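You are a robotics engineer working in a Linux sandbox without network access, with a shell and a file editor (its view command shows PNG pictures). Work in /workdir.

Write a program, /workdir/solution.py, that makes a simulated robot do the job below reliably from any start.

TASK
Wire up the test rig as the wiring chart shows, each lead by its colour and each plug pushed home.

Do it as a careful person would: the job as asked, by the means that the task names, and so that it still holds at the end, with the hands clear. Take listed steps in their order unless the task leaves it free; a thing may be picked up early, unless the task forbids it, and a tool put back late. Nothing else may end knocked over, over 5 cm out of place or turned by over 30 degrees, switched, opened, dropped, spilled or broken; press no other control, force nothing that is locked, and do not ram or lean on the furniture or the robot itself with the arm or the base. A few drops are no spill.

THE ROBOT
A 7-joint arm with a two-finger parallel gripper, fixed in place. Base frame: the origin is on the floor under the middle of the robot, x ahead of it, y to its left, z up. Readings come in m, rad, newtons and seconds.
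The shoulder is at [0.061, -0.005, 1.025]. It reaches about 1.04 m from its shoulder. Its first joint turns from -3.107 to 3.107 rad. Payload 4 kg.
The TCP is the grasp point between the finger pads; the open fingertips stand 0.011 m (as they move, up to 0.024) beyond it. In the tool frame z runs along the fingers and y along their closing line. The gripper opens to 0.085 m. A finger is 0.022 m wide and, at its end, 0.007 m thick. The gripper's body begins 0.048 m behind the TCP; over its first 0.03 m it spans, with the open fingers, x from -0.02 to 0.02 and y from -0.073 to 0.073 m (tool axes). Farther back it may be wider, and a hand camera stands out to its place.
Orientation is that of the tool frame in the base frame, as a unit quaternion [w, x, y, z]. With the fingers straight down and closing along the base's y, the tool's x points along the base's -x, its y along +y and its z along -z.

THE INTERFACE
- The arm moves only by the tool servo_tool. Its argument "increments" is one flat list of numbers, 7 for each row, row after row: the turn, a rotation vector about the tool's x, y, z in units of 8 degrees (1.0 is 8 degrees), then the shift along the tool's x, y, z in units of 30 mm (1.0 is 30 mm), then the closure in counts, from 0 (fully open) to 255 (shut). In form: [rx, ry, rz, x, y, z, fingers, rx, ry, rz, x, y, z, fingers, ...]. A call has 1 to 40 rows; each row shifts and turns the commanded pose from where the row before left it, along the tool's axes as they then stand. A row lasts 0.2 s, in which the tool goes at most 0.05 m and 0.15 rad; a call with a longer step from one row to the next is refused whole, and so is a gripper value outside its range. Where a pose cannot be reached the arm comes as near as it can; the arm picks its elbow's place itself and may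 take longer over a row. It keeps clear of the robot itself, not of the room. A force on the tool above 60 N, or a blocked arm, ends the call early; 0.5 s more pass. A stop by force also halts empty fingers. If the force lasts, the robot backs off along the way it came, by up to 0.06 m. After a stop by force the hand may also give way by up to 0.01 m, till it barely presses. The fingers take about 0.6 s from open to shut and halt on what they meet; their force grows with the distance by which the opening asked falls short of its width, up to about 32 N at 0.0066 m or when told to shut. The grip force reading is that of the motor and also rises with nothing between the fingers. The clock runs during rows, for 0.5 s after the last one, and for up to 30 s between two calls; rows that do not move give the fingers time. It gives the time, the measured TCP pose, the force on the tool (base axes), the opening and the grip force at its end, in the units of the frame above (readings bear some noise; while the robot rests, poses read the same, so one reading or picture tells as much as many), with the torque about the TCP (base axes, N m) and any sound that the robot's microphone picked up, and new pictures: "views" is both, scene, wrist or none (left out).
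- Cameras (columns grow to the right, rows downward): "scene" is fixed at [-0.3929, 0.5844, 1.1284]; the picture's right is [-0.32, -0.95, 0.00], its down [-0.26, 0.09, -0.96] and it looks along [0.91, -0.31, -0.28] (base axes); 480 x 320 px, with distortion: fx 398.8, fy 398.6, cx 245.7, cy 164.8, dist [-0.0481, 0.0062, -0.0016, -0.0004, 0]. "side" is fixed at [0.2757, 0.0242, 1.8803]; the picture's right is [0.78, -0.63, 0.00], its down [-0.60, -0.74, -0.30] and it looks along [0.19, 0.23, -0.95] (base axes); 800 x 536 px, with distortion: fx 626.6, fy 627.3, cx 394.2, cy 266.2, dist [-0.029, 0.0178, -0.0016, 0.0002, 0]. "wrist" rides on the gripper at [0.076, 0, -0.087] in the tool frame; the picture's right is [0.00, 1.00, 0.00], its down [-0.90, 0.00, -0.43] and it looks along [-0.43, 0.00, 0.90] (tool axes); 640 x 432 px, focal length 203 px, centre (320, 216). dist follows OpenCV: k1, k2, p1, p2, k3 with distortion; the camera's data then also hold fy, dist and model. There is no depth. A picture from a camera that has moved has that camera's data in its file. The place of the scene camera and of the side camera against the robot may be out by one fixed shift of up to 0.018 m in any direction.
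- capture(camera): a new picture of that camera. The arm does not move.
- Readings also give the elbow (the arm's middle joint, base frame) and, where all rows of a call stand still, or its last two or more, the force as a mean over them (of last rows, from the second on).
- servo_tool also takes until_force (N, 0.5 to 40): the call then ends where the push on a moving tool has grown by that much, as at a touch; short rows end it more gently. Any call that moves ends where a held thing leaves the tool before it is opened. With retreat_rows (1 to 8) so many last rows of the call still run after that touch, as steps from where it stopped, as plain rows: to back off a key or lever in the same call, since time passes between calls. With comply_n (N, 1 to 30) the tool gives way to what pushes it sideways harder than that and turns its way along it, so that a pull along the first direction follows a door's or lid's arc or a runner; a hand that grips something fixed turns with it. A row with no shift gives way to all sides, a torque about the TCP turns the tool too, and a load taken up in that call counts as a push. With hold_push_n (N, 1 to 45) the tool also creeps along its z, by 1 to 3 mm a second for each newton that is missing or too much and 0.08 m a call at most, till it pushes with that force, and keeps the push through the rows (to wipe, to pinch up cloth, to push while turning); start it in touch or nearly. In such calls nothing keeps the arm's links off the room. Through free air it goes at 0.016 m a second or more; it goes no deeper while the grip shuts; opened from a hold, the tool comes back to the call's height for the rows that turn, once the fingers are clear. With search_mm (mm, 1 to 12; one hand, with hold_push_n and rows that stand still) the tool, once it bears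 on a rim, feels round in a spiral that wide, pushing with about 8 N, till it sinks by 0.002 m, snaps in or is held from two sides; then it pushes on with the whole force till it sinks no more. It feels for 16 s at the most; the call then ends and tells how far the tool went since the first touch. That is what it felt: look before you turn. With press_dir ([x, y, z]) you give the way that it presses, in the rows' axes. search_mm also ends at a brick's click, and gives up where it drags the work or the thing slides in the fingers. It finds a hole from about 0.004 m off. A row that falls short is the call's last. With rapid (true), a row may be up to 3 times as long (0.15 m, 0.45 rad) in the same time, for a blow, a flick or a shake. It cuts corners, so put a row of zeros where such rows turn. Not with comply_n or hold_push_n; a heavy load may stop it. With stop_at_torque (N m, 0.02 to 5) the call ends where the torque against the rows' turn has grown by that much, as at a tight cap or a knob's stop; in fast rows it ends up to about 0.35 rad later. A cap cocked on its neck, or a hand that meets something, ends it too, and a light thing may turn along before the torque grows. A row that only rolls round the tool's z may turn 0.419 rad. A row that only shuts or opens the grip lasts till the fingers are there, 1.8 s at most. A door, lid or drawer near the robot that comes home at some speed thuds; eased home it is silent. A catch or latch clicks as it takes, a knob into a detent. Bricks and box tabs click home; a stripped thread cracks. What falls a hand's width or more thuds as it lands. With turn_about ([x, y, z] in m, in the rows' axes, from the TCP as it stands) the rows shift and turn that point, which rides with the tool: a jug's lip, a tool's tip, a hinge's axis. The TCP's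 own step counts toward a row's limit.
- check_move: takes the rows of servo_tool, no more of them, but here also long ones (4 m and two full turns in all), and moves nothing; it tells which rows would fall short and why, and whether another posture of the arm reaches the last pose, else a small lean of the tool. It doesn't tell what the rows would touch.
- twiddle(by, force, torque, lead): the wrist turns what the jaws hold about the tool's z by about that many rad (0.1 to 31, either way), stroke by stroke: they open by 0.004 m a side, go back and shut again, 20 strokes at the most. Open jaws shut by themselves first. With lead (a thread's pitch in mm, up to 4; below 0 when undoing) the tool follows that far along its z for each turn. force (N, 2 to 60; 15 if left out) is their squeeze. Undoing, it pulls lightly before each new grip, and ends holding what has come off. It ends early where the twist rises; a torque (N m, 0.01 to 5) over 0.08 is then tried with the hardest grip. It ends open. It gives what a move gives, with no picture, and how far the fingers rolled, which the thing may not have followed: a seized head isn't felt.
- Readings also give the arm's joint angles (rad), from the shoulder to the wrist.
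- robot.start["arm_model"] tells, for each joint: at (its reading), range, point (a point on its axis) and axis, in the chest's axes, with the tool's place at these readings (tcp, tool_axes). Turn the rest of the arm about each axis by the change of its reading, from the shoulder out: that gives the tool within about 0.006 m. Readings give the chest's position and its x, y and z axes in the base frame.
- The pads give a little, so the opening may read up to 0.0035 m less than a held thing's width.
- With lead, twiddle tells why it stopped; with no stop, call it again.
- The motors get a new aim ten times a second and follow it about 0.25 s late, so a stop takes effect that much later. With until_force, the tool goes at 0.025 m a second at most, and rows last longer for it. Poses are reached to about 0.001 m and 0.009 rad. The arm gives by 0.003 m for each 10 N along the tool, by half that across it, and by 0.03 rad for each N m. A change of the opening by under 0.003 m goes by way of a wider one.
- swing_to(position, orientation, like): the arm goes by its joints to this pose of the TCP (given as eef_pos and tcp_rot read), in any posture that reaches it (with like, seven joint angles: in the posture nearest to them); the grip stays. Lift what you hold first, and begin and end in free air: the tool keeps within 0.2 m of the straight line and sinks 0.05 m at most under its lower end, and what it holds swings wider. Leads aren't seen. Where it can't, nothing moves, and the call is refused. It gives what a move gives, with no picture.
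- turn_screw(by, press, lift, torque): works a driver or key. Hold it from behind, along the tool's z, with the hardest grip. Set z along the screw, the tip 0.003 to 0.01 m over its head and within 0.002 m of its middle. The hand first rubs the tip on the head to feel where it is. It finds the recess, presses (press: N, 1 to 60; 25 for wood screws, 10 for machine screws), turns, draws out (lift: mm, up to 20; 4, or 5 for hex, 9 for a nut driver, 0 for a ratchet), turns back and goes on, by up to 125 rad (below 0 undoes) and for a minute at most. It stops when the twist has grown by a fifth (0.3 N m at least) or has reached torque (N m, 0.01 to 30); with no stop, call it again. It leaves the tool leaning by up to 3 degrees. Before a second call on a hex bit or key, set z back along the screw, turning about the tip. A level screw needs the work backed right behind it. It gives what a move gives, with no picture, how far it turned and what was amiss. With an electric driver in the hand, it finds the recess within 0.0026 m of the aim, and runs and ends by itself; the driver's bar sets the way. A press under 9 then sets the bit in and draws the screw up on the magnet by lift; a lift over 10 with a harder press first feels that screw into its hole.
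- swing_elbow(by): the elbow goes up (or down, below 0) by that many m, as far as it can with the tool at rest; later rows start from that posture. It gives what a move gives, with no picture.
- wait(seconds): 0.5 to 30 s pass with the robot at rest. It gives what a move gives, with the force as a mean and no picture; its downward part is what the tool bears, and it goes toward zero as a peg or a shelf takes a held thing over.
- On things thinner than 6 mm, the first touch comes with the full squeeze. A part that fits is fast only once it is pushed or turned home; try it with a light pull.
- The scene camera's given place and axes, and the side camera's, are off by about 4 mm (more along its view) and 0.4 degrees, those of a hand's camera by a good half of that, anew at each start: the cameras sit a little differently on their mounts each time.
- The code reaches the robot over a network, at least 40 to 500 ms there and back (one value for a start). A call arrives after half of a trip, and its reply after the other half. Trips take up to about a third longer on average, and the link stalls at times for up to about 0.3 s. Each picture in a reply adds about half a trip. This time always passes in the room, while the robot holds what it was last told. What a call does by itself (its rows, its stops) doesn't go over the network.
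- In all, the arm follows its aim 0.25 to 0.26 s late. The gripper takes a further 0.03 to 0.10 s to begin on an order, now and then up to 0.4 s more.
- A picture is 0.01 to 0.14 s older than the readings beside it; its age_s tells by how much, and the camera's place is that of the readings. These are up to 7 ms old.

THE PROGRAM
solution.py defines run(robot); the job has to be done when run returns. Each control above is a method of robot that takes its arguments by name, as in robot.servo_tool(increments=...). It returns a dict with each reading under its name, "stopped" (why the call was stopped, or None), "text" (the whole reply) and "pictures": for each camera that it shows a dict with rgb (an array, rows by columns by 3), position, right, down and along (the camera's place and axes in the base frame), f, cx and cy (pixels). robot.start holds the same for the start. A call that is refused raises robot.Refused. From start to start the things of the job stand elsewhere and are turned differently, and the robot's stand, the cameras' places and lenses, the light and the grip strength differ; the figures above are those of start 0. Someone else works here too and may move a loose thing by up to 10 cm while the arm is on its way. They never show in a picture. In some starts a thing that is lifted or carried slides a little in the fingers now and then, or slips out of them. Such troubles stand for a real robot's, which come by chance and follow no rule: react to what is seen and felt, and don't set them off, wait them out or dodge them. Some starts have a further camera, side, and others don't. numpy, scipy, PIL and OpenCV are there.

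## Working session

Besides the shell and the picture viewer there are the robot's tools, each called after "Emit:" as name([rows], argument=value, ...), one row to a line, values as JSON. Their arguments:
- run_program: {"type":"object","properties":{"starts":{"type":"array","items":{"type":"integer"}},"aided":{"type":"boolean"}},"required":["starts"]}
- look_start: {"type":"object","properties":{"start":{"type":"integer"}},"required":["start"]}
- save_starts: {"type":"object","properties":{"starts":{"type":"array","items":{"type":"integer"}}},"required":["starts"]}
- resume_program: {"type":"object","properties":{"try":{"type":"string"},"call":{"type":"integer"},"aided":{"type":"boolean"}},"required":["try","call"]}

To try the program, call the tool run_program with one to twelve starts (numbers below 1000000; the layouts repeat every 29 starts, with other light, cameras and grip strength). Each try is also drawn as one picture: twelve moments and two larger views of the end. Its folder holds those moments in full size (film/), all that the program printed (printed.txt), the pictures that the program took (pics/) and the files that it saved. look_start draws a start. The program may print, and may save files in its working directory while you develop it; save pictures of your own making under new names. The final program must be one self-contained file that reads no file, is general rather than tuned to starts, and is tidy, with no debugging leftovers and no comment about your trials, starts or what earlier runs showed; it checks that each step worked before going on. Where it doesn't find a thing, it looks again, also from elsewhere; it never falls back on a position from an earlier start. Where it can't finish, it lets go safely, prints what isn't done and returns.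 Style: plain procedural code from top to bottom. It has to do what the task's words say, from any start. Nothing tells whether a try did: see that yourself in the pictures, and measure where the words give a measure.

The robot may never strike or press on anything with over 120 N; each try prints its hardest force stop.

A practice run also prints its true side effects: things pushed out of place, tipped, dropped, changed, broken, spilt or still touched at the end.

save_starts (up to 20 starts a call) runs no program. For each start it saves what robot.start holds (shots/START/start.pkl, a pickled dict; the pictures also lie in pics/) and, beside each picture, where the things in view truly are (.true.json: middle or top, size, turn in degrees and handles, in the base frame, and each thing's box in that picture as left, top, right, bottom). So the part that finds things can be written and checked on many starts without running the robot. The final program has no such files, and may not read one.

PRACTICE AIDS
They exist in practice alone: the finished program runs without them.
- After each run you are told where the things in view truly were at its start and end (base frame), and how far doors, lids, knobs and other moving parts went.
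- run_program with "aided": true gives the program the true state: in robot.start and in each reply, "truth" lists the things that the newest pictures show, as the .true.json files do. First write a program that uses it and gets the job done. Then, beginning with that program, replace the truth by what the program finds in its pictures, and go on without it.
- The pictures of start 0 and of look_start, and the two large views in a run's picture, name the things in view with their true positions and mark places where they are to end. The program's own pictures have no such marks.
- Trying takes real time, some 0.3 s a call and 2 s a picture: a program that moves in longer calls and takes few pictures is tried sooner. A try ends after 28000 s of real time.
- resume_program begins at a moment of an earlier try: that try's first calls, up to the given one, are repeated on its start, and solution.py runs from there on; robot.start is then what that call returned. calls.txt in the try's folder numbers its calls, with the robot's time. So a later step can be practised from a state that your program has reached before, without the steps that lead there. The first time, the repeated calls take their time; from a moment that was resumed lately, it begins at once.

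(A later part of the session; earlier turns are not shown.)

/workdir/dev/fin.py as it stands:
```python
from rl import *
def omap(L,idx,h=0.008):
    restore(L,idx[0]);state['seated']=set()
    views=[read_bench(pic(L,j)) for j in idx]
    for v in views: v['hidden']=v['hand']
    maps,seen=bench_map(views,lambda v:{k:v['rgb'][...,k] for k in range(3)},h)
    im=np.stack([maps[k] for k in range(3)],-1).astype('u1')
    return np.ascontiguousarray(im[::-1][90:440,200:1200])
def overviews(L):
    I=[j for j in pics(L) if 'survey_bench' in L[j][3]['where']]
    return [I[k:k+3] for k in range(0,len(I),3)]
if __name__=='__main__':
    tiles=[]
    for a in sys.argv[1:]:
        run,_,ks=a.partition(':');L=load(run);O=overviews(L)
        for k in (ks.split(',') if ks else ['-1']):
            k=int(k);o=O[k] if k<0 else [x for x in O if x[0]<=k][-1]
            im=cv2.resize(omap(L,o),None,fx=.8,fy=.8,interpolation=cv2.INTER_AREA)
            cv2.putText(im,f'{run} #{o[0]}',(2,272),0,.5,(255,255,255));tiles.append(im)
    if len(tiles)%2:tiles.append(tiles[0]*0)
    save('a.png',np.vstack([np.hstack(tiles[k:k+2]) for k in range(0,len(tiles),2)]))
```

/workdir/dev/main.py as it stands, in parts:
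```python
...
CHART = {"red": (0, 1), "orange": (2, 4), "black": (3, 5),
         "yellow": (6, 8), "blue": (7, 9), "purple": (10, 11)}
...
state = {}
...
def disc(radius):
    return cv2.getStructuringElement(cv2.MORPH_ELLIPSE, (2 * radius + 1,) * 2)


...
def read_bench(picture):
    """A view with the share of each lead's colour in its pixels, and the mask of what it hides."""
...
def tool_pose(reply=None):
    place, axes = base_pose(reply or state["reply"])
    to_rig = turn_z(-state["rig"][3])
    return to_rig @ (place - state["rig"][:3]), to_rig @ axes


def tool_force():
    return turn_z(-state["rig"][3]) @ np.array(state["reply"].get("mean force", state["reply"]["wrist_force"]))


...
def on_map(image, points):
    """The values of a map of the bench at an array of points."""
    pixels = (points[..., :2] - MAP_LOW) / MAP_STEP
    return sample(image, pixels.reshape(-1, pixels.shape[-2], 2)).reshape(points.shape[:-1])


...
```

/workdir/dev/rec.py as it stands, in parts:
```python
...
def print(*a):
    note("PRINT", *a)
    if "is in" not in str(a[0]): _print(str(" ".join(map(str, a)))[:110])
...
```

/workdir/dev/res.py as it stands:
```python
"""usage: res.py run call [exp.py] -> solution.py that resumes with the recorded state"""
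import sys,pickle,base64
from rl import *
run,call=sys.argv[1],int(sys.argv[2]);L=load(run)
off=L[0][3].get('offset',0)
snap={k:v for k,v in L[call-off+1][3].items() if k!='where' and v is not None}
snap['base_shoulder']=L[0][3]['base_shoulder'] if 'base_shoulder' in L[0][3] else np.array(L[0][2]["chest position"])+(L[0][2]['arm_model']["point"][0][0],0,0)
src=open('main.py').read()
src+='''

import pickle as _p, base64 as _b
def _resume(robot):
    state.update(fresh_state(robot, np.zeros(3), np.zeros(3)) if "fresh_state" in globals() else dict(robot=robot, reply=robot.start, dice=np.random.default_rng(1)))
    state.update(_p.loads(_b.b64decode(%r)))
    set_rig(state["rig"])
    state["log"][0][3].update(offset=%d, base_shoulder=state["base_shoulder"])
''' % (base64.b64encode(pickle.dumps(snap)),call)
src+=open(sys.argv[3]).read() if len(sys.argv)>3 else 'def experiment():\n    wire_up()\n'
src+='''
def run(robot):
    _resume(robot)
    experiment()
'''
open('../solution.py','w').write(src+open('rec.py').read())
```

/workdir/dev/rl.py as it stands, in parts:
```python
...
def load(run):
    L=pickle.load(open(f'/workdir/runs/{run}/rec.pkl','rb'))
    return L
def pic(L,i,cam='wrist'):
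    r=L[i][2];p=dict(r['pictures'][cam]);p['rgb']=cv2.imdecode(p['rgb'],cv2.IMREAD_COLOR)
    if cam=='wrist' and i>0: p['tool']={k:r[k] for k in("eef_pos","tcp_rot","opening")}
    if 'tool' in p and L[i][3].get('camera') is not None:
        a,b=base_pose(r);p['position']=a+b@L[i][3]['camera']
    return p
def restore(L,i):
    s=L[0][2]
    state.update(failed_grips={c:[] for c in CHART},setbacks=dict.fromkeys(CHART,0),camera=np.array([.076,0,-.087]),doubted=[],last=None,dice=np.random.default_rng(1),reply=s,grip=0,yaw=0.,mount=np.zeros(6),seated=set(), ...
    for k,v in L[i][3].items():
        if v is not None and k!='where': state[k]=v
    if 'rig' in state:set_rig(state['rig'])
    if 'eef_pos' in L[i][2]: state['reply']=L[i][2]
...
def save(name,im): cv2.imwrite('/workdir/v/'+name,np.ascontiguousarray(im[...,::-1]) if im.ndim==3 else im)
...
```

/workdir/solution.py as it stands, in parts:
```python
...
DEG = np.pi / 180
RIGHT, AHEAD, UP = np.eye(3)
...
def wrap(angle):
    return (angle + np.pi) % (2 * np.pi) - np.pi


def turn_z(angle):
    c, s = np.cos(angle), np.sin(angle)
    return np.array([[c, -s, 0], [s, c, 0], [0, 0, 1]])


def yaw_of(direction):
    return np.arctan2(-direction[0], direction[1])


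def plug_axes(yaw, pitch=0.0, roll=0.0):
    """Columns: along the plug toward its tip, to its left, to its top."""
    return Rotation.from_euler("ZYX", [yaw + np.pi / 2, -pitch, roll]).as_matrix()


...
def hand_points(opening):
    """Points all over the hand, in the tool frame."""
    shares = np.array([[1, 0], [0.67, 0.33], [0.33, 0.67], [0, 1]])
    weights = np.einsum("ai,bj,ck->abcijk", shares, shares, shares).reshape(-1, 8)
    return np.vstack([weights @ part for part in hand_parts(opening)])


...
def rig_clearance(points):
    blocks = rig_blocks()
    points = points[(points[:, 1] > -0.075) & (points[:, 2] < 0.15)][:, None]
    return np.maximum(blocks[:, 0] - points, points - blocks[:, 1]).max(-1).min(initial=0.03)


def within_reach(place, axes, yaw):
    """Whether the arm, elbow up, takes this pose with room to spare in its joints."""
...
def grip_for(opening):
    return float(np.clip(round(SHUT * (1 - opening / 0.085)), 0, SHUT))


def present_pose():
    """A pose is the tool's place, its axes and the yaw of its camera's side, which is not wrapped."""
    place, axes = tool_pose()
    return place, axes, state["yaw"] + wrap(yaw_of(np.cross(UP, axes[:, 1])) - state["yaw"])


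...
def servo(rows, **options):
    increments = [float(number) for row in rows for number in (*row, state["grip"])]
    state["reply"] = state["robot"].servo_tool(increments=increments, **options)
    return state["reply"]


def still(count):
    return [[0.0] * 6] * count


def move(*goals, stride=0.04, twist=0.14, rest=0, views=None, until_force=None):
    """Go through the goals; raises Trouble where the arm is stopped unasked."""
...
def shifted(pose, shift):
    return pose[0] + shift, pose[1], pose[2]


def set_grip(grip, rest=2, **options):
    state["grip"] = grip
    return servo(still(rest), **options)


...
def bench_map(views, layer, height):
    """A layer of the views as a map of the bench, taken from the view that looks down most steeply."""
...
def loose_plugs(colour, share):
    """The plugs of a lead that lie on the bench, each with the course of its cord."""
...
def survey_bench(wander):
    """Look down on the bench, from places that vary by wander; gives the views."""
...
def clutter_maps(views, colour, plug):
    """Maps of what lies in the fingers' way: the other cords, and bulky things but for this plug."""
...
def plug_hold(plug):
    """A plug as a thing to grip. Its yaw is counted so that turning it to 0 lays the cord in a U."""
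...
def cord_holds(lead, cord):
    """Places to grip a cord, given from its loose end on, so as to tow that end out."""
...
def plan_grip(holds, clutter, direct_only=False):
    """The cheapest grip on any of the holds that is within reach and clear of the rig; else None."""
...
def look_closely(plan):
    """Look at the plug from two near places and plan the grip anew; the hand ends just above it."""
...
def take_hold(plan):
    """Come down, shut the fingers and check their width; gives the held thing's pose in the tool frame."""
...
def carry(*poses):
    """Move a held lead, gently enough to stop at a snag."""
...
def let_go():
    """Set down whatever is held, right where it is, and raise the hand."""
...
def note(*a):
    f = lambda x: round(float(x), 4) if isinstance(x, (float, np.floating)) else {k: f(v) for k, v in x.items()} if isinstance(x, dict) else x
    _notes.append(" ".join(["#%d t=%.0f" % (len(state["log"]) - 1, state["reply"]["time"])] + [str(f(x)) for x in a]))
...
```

View /workdir/v/a.png

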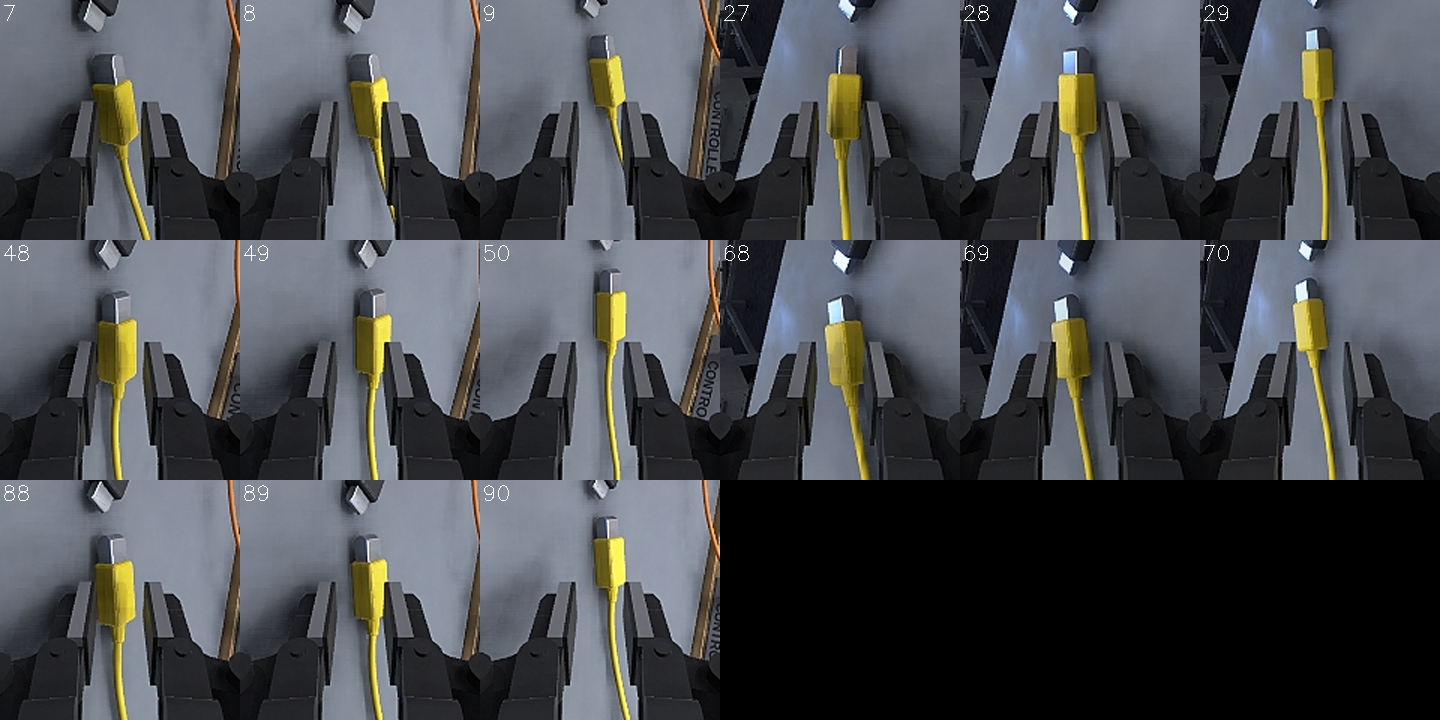

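```bash
cd /workdir/dev && cat > t2.py <<'E'
from rl import *
L=load('009_start23')
for i,l in enumerate(L):
    if i and 'lay_down' in l[3]['where'] and 'set_grip' in l[3]['where']:
        restore(L,i);p,a=tool_pose();print(i,p,'closing line z %.2f'%a[2,1],np.round(l[2]['joint angles'],2))
L=load('011_start23')
for i in (7,27):
        restore(load('009_start23'),204);p,a=tool_pose(L[i][2]);print(i,p,'closing line z %.2f'%a[2,1],np.round(L[i][2]['joint angles'],2))
print(L[0][2]['arm_model']['range'])
E
python3 t2.py
```

```text
208 [ 0.024 -0.187  0.034] closing line z -0.82 [-0.03  1.37 -0.4   0.89 -0.03  1.87  1.36]
223 [ 0.038 -0.202  0.035] closing line z -0.82 [-0.12  1.39 -0.57  0.92  0.12  1.86  1.3 ]
240 [ 0.039 -0.202  0.034] closing line z -0.82 [-0.05  1.35 -0.34  0.92 -0.05  1.86  1.42]
255 [ 0.035 -0.205  0.035] closing line z -0.82 [-0.06  1.36 -0.52  0.93  0.14  1.86  1.31]
270 [ 0.024 -0.187  0.034] closing line z -0.82 [-0.14  1.44 -0.74  0.9   0.23  1.86  1.18]
287 [ 0.024 -0.187  0.035] closing line z -0.82 [ 0.    1.34 -0.31  0.9  -0.09  1.86  1.41]
304 [ 0.023 -0.187  0.035] closing line z -0.82 [-0.14  1.45 -0.77  0.89  0.25  1.88  1.16]
320 [ 0.024 -0.187  0.035] closing line z -0.82 [ 0.    1.35 -0.3   0.9  -0.1   1.86  1.41]
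335 [ 0.024 -0.186  0.035] closing line z -0.82 [-0.1   1.39 -0.59  0.91  0.11  1.84  1.26]
351 [ 0.024 -0.187  0.035] closing line z -0.82 [-0.    1.34 -0.31  0.91 -0.09  1.85  1.4 ]
366 [ 0.023 -0.187  0.034] closing line z -0.82 [-0.1   1.4  -0.6   0.9   0.12  1.85  1.25]
382 [ 0.026 -0.195  0.036] closing line z 0.82 [-0.98  1.39 -0.86  2.45  0.36 -0.52  2.64]
7 [ 0.038 -0.228  0.029] closing line z 0.82 [-1.1   1.62 -1.26  1.86  0.63  0.83  2.75]
27 [ 0.015 -0.182  0.03 ] closing line z -0.82 [ 0.44  1.35 -0.38  0.93  0.59  1.94  1.95]
[[-3.05433, 3.05433], [-2.19911, 2.19911], [-3.05433, 3.05433], [0.03491, 2.53073], [-3.05433, 3.05433], [-2.04204, 2.04204], [-3.05433, 3.05433]]
```

```bash
cd /workdir/dev && cat > e3.py <<'E'
def experiment():
    let_go()
    for side, angle in ((1, 58), (1, 58), (-1, 58), (-1, 58), (1, 58)):
        views = survey_bench(0)
        shares, _ = bench_map(views, lambda view: view["share"], 0.008)
        plugs = loose_plugs("yellow", shares["yellow"])
        plug = min(plugs, key=lambda plug: plug["place"][0])
        holds = [h for h in cord_holds(plug_hold(plug), plug["cord"]) if 0.1 < h["tow"] < 0.16]
        plan = {**plan_grip(holds, clutter_maps(views, "yellow", plug)), "plug": plug}
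        plan = look_closely(plan)
        held = take_hold(plan)
        place, axes, yaw = present_pose()
        centre = place + axes @ held["place"]; along = axes @ held["axes"][:, 0]
        def rolled(angle, spot):
            laid = Rotation.from_rotvec(along * angle * DEG * side).as_matrix() @ axes
            p = spot - laid @ held["place"]
            low = (p + hand_points(0.014) @ laid.T)[:, 2].min()
            note("pose", angle, "raised", max(0.002 - low, 0), within_reach(p, laid, yaw), rig_clearance(p + hand_points(0.014) @ laid.T))
            return p + UP * max(0.002 - low, 0), laid, yaw
        note("FLIP", side, plan["hold"]["tow"], plan["tilt"] / DEG, plan["flip"], centre)
        move(rolled(0, centre + UP * 0.02), stride=0.01)
        move(rolled(angle, centre + UP * 0.02), twist=0.07, rest=2)
        move(rolled(angle, centre), stride=0.003, until_force=3)
        set_grip(grip_for(0.014), 3)
        p, a, y = present_pose()
        move((p - a[:, 2] * 0.03, a, y), stride=0.008)
        move(shifted(present_pose(), UP * 0.1))
        views = survey_bench(0)
        shares, _ = bench_map(views, lambda view: view["share"], 0.008)
        plug = min(loose_plugs("yellow", shares["yellow"]), key=lambda plug: plug["place"][0])
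        plan = look_closely({**plan_grip([plug_hold(plug)], clutter_maps(views, "yellow", plug)), "plug": plug})
        take_hold(plan)
        let_go()
E
python3 res.py 009_start23 204 e3.py && python3 -m py_compile ../solution.py
```

```text
(no output)
```

Emit:
resume_program(try="009_start23", call=204)

```text
start 23: the program ran to its end; ended at 816 s after 141 calls; force stops 0; side effects: none; picture: runs/012_start23/film.png
truly, at the start (base frame, m): red lead middle [0.408, 0.356, 0.744]; red plug middle [0.3, 0.473, 0.747], turned 44.0 degrees; red plug middle [0.513, 0.237, 0.747], turned -137.0 degrees; orange lead middle [0.341, 0.414, 0.743]; orange plug middle [0.213, 0.505, 0.747], turned 52.0 degrees; orange plug middle [0.473, 0.326, 0.747], turned -125.0 degrees; black lead middle [0.269, 0.261, 0.743]; black plug middle [0.163, 0.378, 0.746], turned 42.0 degrees; black plug middle [0.376, 0.143, 0.746], turned -138.0 degrees; yellow lead middle [0.518, 0.085, 0.744]; yellow plug middle [0.387, 0.178, 0.747], turned 57.0 degrees; yellow plug middle [0.636, -0.023, 0.747], turned -139.0 degrees; blue lead middle [0.496, 0.096, 0.743]; blue plug middle [0.415, 0.231, 0.747], turned 36.0 degrees; blue plug middle [0.584, -0.035, 0.747], turned -139.0 degrees; purple lead middle [0.676, 0.017, 0.743]
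truly, at the end (base frame, m): red lead middle [0.29, 0.42, 0.773]; red plug middle [0.322, 0.512, 0.783], turned -44.0 degrees; red plug middle [0.379, 0.454, 0.783], turned -45.0 degrees; orange lead middle [0.408, 0.318, 0.768]; orange plug middle [0.409, 0.425, 0.783], turned -45.0 degrees; orange plug middle [0.524, 0.31, 0.782], turned -46.0 degrees; black lead middle [0.269, 0.261, 0.743]; black plug middle [0.163, 0.378, 0.746], turned 42.0 degrees; black plug middle [0.376, 0.143, 0.746], turned -138.0 degrees; yellow lead middle [0.586, 0.109, 0.752]; yellow plug middle [0.48, 0.034, 0.748], turned -145.0 degrees; yellow plug middle [0.676, 0.031, 0.748], turned 85.0 degrees; blue lead middle [0.614, 0.108, 0.764]; blue plug middle [0.615, 0.222, 0.781], turned -45.0 degrees; blue plug middle [0.719, 0.118, 0.782], turned -45.0 degrees; purple lead middle [0.719, -0.008, 0.771]
real 307 s, cpu 20 s
```

```bash
cd /workdir && grep -v "pose 0\|measure" runs/012_start23/notes.txt | cut -c1-120
```

```text
#11 t=511 grip yellow opening 0.0023 off [-0.279  0.629  0.677] force [-0.064 -0.035 -0.14 ]
#11 t=511 FLIP 1 0.109 13.0 0.0 [ 0.089 -0.147  0.002]
#12 t=512 pose 58 raised 0 True 0.03
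#13 t=516 pose 58 raised 0.0127 True 0.03
#27 t=550 grip yellow opening 0.0161 off [ 0.028  0.114 -0.618] force [-0.021 -0.049  0.17 ]
#40 t=581 grip yellow opening 0.0024 off [-0.014  0.266  0.377] force [ 0.177  0.488 -0.01 ]
#40 t=581 FLIP 1 0.109 13.0 0.0 [ 0.094 -0.163  0.002]
#41 t=583 pose 58 raised 0 True 0.03
#42 t=587 pose 58 raised 0.0129 True 0.03
#56 t=620 grip yellow opening 0.016 off [-0.72   0.557  0.682] force [0.205 0.106 0.36 ]
#67 t=650 grip yellow opening 0.0028 off [ 0.046 -0.53   0.577] force [-0.035  0.064 -0.12 ]
#67 t=650 FLIP -1 0.109 13.0 0.0 [ 0.093 -0.17   0.002]
#68 t=651 pose 58 raised 0 True -0.0101
#69 t=655 pose 58 raised 0.0127 True -0.0168
#82 t=683 grip yellow opening 0.0141 off [-0.33   0.009  0.123] force [0.134 0.049 0.05 ]
#95 t=713 grip yellow opening 0.0025 off [-0.255 -0.445 -0.323] force [0.191 0.021 0.22 ]
#95 t=713 FLIP -1 0.109 13.0 0.0 [ 0.098 -0.127  0.002]
#96 t=714 pose 58 raised 0 True 0.0235
#97 t=718 pose 58 raised 0.0132 True 0.0063
#110 t=745 grip yellow opening 0.0141 off [-0.074  0.442  0.628] force [-0.035  0.05  -0.04 ]
#122 t=773 grip yellow opening 0.0021 off [ 0.308  0.507 -0.223] force [ 0.247 -0.106  0.02 ]
#122 t=773 FLIP 1 0.109 13.0 0.0 [ 0.084 -0.127  0.002]
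#123 t=774 pose 58 raised 0 True 0.0238
#124 t=778 pose 58 raised 0.0132 True 0.0221
#138 t=807 grip yellow opening 0.014 off [ 0.059  0.193 -0.477] force [-0.085  0.    -0.06 ]
```

```bash
cd /workdir/dev && cat > t3.py <<'E'
from fin import *
L=load(sys.argv[1]);L0=load(sys.argv[2]);L[0][2].update(L0[0][2]);O=overviews(L)
x0,x1=map(int,sys.argv[3:5])
T=[]
for o in O:
    im=omap(L,o)[:,x0:x1].copy();cv2.putText(im,str(o[0]),(2,340),0,.6,(255,255,255));T.append(im)
T=T[::int(sys.argv[5])]
while len(T)%3:T.append(T[0]*0)
save('a.png',np.vstack([np.hstack(T[k:k+3]) for k in range(0,len(T),3)]))
E
python3 - <<'E'
from fin import *
L=load('012_start23');L0=load('009_start23');L[0][2].update(L0[0][2]);O=overviews(L)
T=[]
for o in [O[k] for k in (0,1,3,5,7,9)]:
    im=omap(L,o)[:,400:930].copy();cv2.putText(im,str(o[0]),(2,340),0,.6,(255,255,255));T.append(im)
save('a.png',np.vstack([np.hstack(T[k:k+3]) for k in range(0,len(T),3)]))
E
```

```text
(no output)
```

View /workdir/v/a.png

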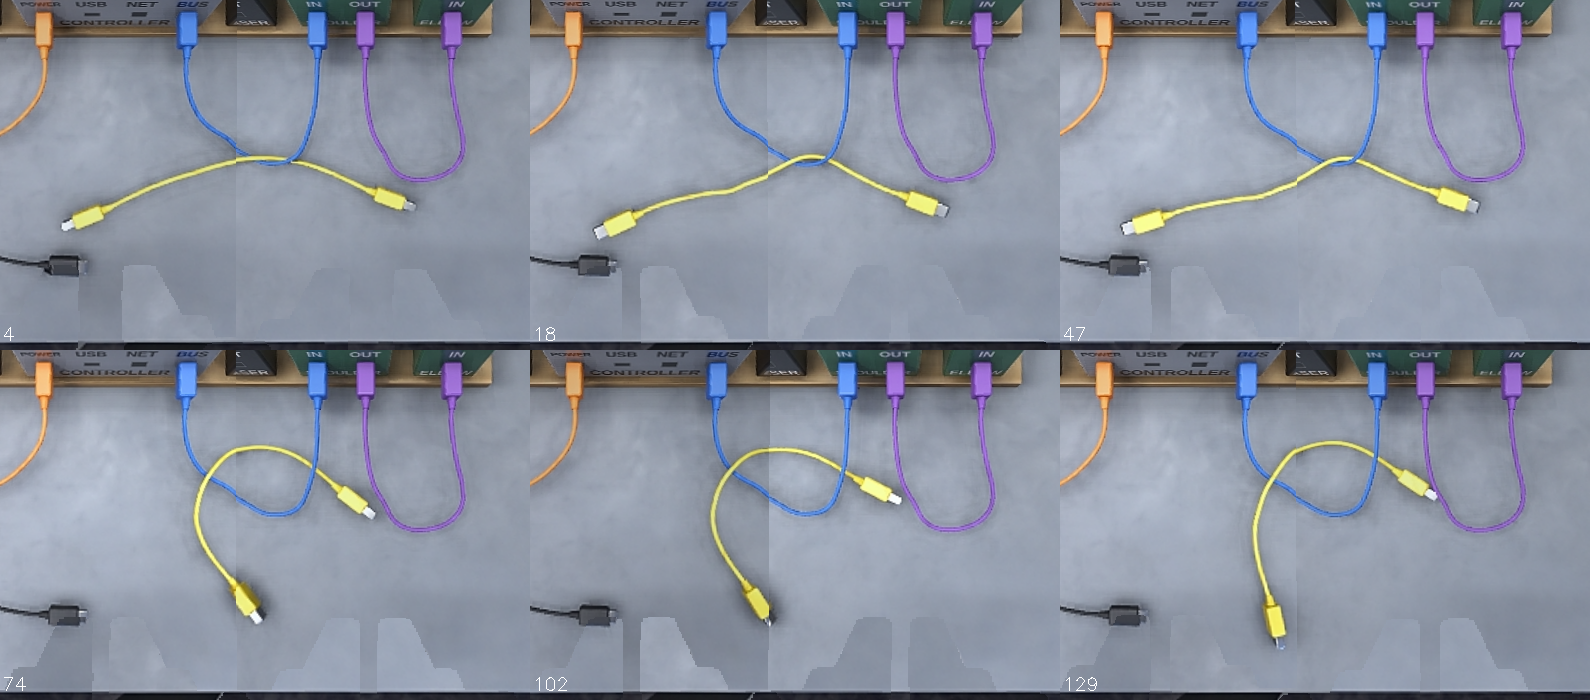

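```bash
cd /workdir/dev && cat > e4.py <<'E'
def relay(held, roll, far, near):
    place, axes, yaw = present_pose()
    along = axes @ held["axes"][:, 0]
    heading = yaw_of(near - far); turn = wrap(heading - yaw_of(along))
    def at(spot, angle):
        turned = turn_z(turn) @ axes
        laid = Rotation.from_rotvec(turned @ held["axes"][:, 0] * angle).as_matrix() @ turned
        p = spot - laid @ held["place"]
        low = (p + hand_points(0.022) @ laid.T)[:, 2].min()
        return p + UP * max(0.001 - low, 0), laid, yaw + turn
    side = max((1, -1), key=lambda s: within_reach(*at(near, s * roll)) + (rig_clearance(at(near, s * roll)[0] + hand_points(0.022) @ at(near, s * roll)[1].T) > 0.01) * 2)
    unit = (near - far) / np.linalg.norm(near - far)
    here = place + axes @ held["place"]
    note("side", side, [within_reach(*at(s, side * roll)) for s in (near, far + unit * 0.07 + UP * 0.33)])
    carry(shifted(present_pose(), UP * 0.06), at(np.array([here[0], -0.22, 0.12]), 0), at(np.array([here[0] + 0.1, -0.22, 0.34]), 0))
    carry(at(far + unit * 0.07 + UP * 0.33, side * roll))
    servo(still(2), views="scene")
    carry(at(far + unit * 0.09 + UP * 0.28, side * roll), at(far + unit * 0.22 + UP * 0.20, side * roll), at(near + UP * 0.08 - unit * 0.015, side * roll), at(near + UP * 0.02, side * roll))
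    move(at(near, side * roll), stride=0.002, until_force=3)
    set_grip(grip_for(0.022), 3)
    p, a, y = present_pose()
    move((p - a[:, 2] * 0.03, a, y), stride=0.008)
    move(shifted(present_pose(), UP * 0.1))
def experiment():
    place, axes, yaw = present_pose()
    held = {"place": axes.T @ (np.array([-0.012, -0.187, 0.008]) - place), "axes": axes.T @ plug_axes(yaw)}
    for k in range(6):
        relay(held, 55 * DEG, np.array([0.37, -0.235, 0.008]), np.array([0.04, -0.225, 0.008]))
        views = survey_bench(0)
        shares, _ = bench_map(views, lambda view: view["share"], 0.008)
        plug = min(loose_plugs("yellow", shares["yellow"]), key=lambda plug: plug["place"][0])
        plan = look_closely({**plan_grip([plug_hold(plug)], clutter_maps(views, "yellow", plug)), "plug": plug})
        held = take_hold(plan)
    let_go()
E
python3 res.py 009_start23 204 e4.py && python3 -m py_compile ../solution.py
```

```text
(no output)
```

Emit:
resume_program(try="009_start23", call=204)

```text
start 23: the program ran to its end; ended at 1005 s after 130 calls; force stops 0; side effects: none; picture: runs/013_start23/film.png
truly, at the start (base frame, m): red lead middle [0.408, 0.356, 0.744]; red plug middle [0.3, 0.473, 0.747], turned 44.0 degrees; red plug middle [0.513, 0.237, 0.747], turned -137.0 degrees; orange lead middle [0.341, 0.414, 0.743]; orange plug middle [0.213, 0.505, 0.747], turned 52.0 degrees; orange plug middle [0.473, 0.326, 0.747], turned -125.0 degrees; black lead middle [0.269, 0.261, 0.743]; black plug middle [0.163, 0.378, 0.746], turned 42.0 degrees; black plug middle [0.376, 0.143, 0.746], turned -138.0 degrees; yellow lead middle [0.518, 0.085, 0.744]; yellow plug middle [0.387, 0.178, 0.747], turned 57.0 degrees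; yellow plug middle [0.636, -0.023, 0.747], turned -139.0 degrees; blue lead middle [0.496, 0.096, 0.743]; blue plug middle [0.415, 0.231, 0.747], turned 36.0 degrees; blue plug middle [0.584, -0.035, 0.747], turned -139.0 degrees; purple lead middle [0.676, 0.017, 0.743]
truly, at the end (base frame, m): red lead middle [0.29, 0.42, 0.773]; red plug middle [0.322, 0.512, 0.783], turned -44.0 degrees; red plug middle [0.379, 0.454, 0.783], turned -45.0 degrees; orange lead middle [0.408, 0.318, 0.768]; orange plug middle [0.409, 0.425, 0.783], turned -45.0 degrees; orange plug middle [0.524, 0.31, 0.782], turned -46.0 degrees; black lead middle [0.269, 0.261, 0.743]; black plug middle [0.163, 0.378, 0.746], turned 42.0 degrees; black plug middle [0.376, 0.143, 0.746], turned -138.0 degrees; yellow lead middle [0.565, 0.007, 0.749]; yellow plug middle [0.439, 0.096, 0.748], turned 162.0 degrees; yellow plug middle [0.68, -0.071, 0.749], turned 106.0 degrees; blue lead middle [0.613, 0.106, 0.772]; blue plug middle [0.615, 0.222, 0.782], turned -45.0 degrees; blue plug middle [0.719, 0.118, 0.782], turned -46.0 degrees; purple lead middle [0.719, -0.008, 0.771]
real 634 s, cpu 15 s
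```

```bash
cd /workdir && grep -v "pose 0\|measure" runs/013_start23/notes.txt | cut -c1-120; cd dev; python3 - <<'E'
from fin import *
L=load('013_start23');L0=load('009_start23');L[0][2].update(L0[0][2]);O=overviews(L)
T=[]
for o in O[:6]:
    im=omap(L,o)[:,430:960].copy();cv2.putText(im,str(o[0]),(2,340),0,.6,(255,255,255));T.append(im)
S=[i for i,l in enumerate(L) if i and 'scene' in l[2].get('pictures',{})]
for i in S[:3]: T.append(cv2.resize(pic(L,i,'scene')['rgb'],(530,350)))
while len(T)%3:T.append(T[0]*0)
save('a.png',np.vstack([np.hstack(T[k:k+3]) for k in range(0,len(T),3)]))
E
```

```text
#0 t=482 side 1 [np.False_, False]
#21 t=567 grip yellow opening 0.014 off [0.081 0.058 0.282] force [ 0.106 -0.134  0.1  ]
#21 t=567 side 1 [np.False_, False]
#43 t=654 grip yellow opening 0.0139 off [ 0.477  0.367 -0.12 ] force [ 0.304 -0.219  1.59 ]
#43 t=654 side 1 [np.False_, False]
#64 t=740 grip yellow opening 0.0139 off [ 0.795 -0.363  0.671] force [-0.071  0.028  0.31 ]
#64 t=740 side 1 [np.False_, False]
#85 t=825 grip yellow opening 0.014 off [ 0.607 -0.091  0.582] force [ 0.085 -0.099  0.3  ]
#85 t=825 side 1 [np.False_, False]
#106 t=911 grip yellow opening 0.014 off [ 0.039 -0.054  0.482] force [-0.064  0.177  0.11 ]
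#106 t=911 side 1 [np.False_, False]
#127 t=996 grip yellow opening 0.014 off [ 0.618 -0.02   0.482] force [-0.042 -0.042  0.21 ]
```

View /workdir/v/a.png

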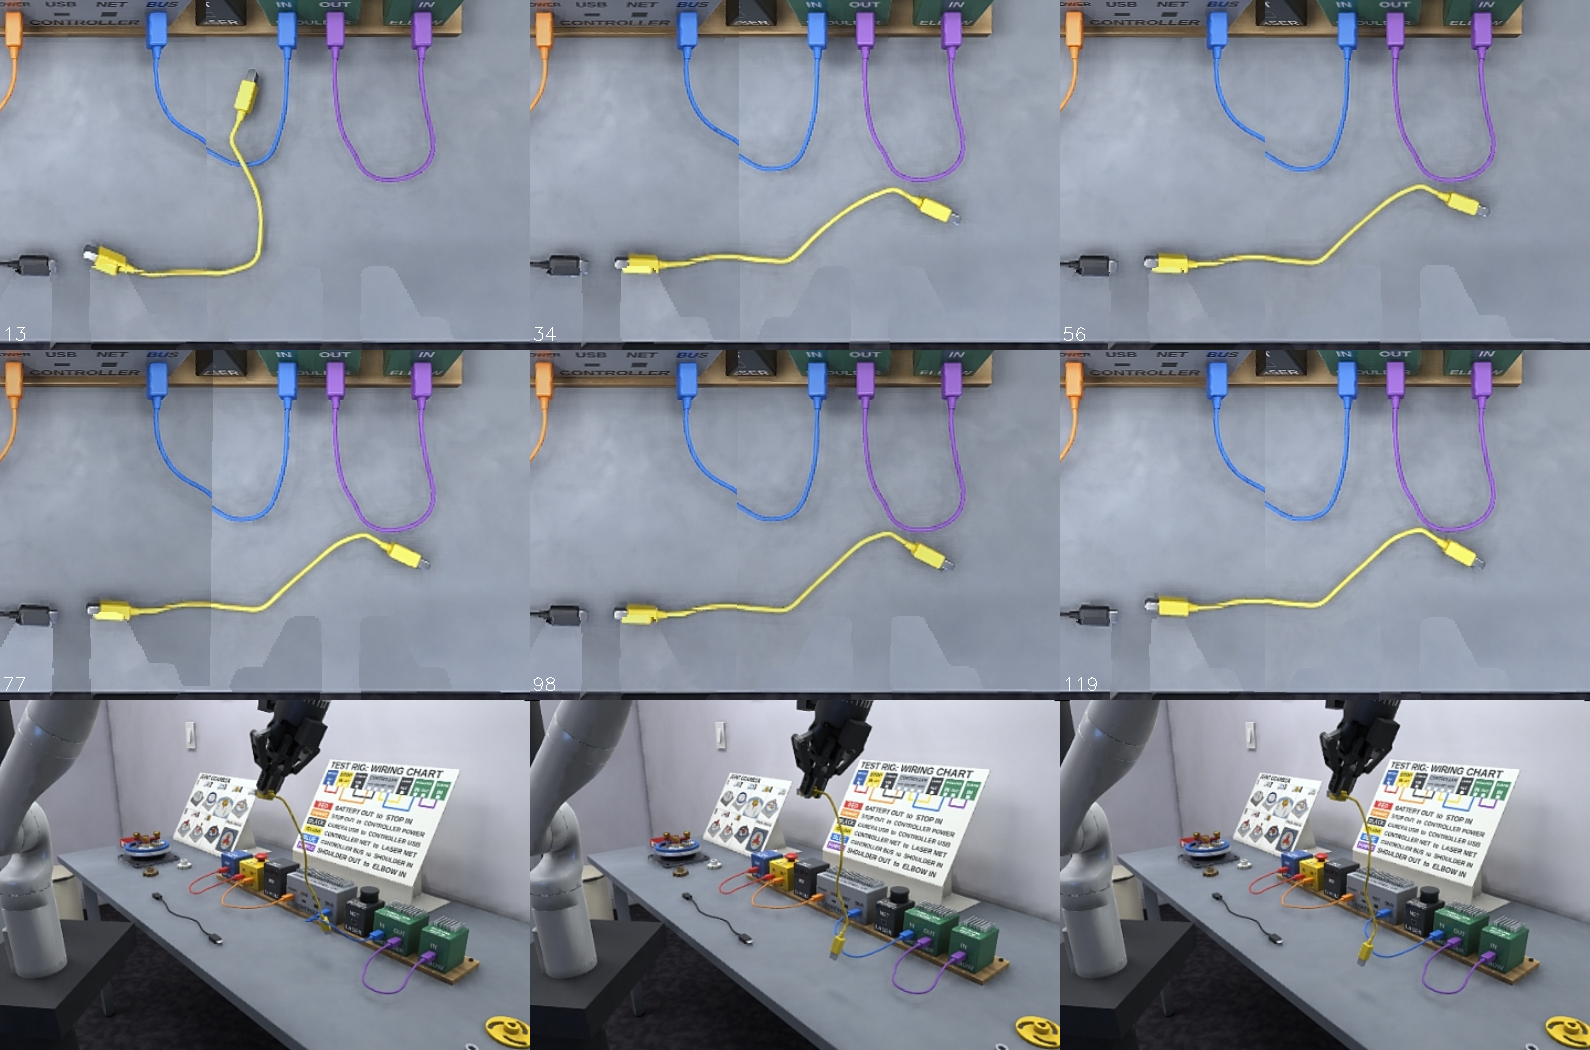

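```bash
cd /workdir
cd dev && python3 - <<'E'
from rl import *
L=load('009_start1')
for i in range(207,215):
    restore(L,i);r=L[i][2];print(i,L[i][3]['where'][1:],tool_pose()[0],r['opening'],tool_force(),r['stopped'] and r['stopped'][:230])
E
grep -n "#20[0-9]\|#21[0-9]" ../runs/009_start1/notes.txt | cut -c1-200; cat > t4.py <<'E'
from fin import *
def leads(L,o):
    restore(L,o[0]);views=[read_bench(pic(L,j)) for j in o]
    shares,_=bench_map(views,lambda v:v['share'],0.008)
    return views,shares,{c:loose_plugs(c,shares[c]) for c,s in CHART.items() if not state['seated'].issuperset(s)}
if __name__=='__main__':
  T=[]
  for run in sys.argv[1:]:
    L=load(run)
    for o in overviews(L)[:-1]:
        views,shares,P=leads(L,o);im=None
        for c,ps in P.items():
            for p in ps[:1]:
                cord=p['cord'];t=np.arange(0,len(cord)-3,1/6)
                pts=np.c_[np.interp(t,np.arange(len(cord)),cord[:,0]),np.interp(t,np.arange(len(cord)),cord[:,1])]
                own=on_map(cv2.dilate(shares[c],disc(1)),pts)
                for d in CHART:
                    if d==c:continue
                    oth=on_map(shares[d],pts);near=on_map(cv2.dilate(shares[d],disc(3)),pts)
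                    if near.max()>.6 and d!='black' or d=='black' and (oth-own).max()>-.3:
                        k=(oth-own).argmax();print(len(T),run[4:],o[0],c,d,'own %.2f oth %.2f med %.2f'%(own[k],oth[k],np.median(own)))
                        if im is None: im=np.pad(omap(L,o),((150,150),(250,250),(0,0)))
                        x,y=int(pts[k,0]*1000+750),int(30-pts[k,1]*1000+150)
                        t_=cv2.resize(im[y-25:y+25,x-25:x+25],None,fx=2.6,fy=2.6,interpolation=cv2.INTER_CUBIC)
                        cv2.putText(t_,f'{len(T)} {c[:3]}/{d[:3]}',(2,12),0,.4,(255,255,255));cv2.putText(t_,'%.2f %.2f'%(own[k],oth[k]),(2,125),0,.4,(255,255,255));T.append(t_)
  while len(T)%12:T.append(T[0]*0)
  save('a.png',np.vstack([np.hstack(T[k:k+12]) for k in range(0,len(T),12)]))
E
python3 t4.py 009_start0 009_start26 009_start12 009_start23 009_start10 009_start1 | wc -l
```

```text
207 ['look_closely', 'look_from', 'move', 'servo'] [ 0.168 -0.094  0.064] 0.038 [ 0.06  0.03 -0.42] None
208 ['take_hold', 'move', 'servo'] [ 0.168 -0.098  0.061] 0.03 [ 0.02 -0.01 -0.2 ] None
209 ['take_hold', 'move', 'servo'] [ 0.166 -0.097  0.035] 0.03 [-0.1  1.2  2.9] None
210 ['take_hold', 'move', 'servo'] [ 0.168 -0.099  0.032] 0.03 [-1.4  1.4  2.7] None
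211 ['take_hold', 'set_grip', 'servo'] [ 0.172 -0.098  0.037] 0.003 [-1.24  1.2   3.97] stopped in row 1: the force on the tool passed its limit at 60 N (the readings are from after the stop); the commanded pose is now the measured one
212 ['move', 'servo'] [ 0.171 -0.099  0.037] 0.003 [-1.1 -0.2  0. ] stopped in row 2: the force on the tool changed by as much as was asked; the commanded pose now lies on the row's line, as far along as the tool got
213 ['set_grip', 'servo'] [ 0.17  -0.098  0.037] 0.0238 [-0.16 -0.21  0.34] None
214 ['move', 'servo'] [ 0.17  -0.101  0.171] 0.024 [0.7 0.1 0.1] None
71:#207 t=526 measure purple [ 0.162 -0.091  0.007] 0.0101 free [ 0.026 -0.193  0.095 -5.859  0.984  0.084] 0.0055 raised False
72:#207 t=526 plan purple 10 [ 0.162 -0.091  0.007] yaw 43 tow 0.0 tilt 24 back 0.0 gap 7.0 lift 5.5 cost 10.9991 DIRECT
73:#211 t=533 grip purple opening 0.003 off [ 4.07  -0.475  5.228] force [-1.24  1.2   3.97]
74:#211 t=533 PRINT purple lead: the fingers did not close on the lead alone
256
```

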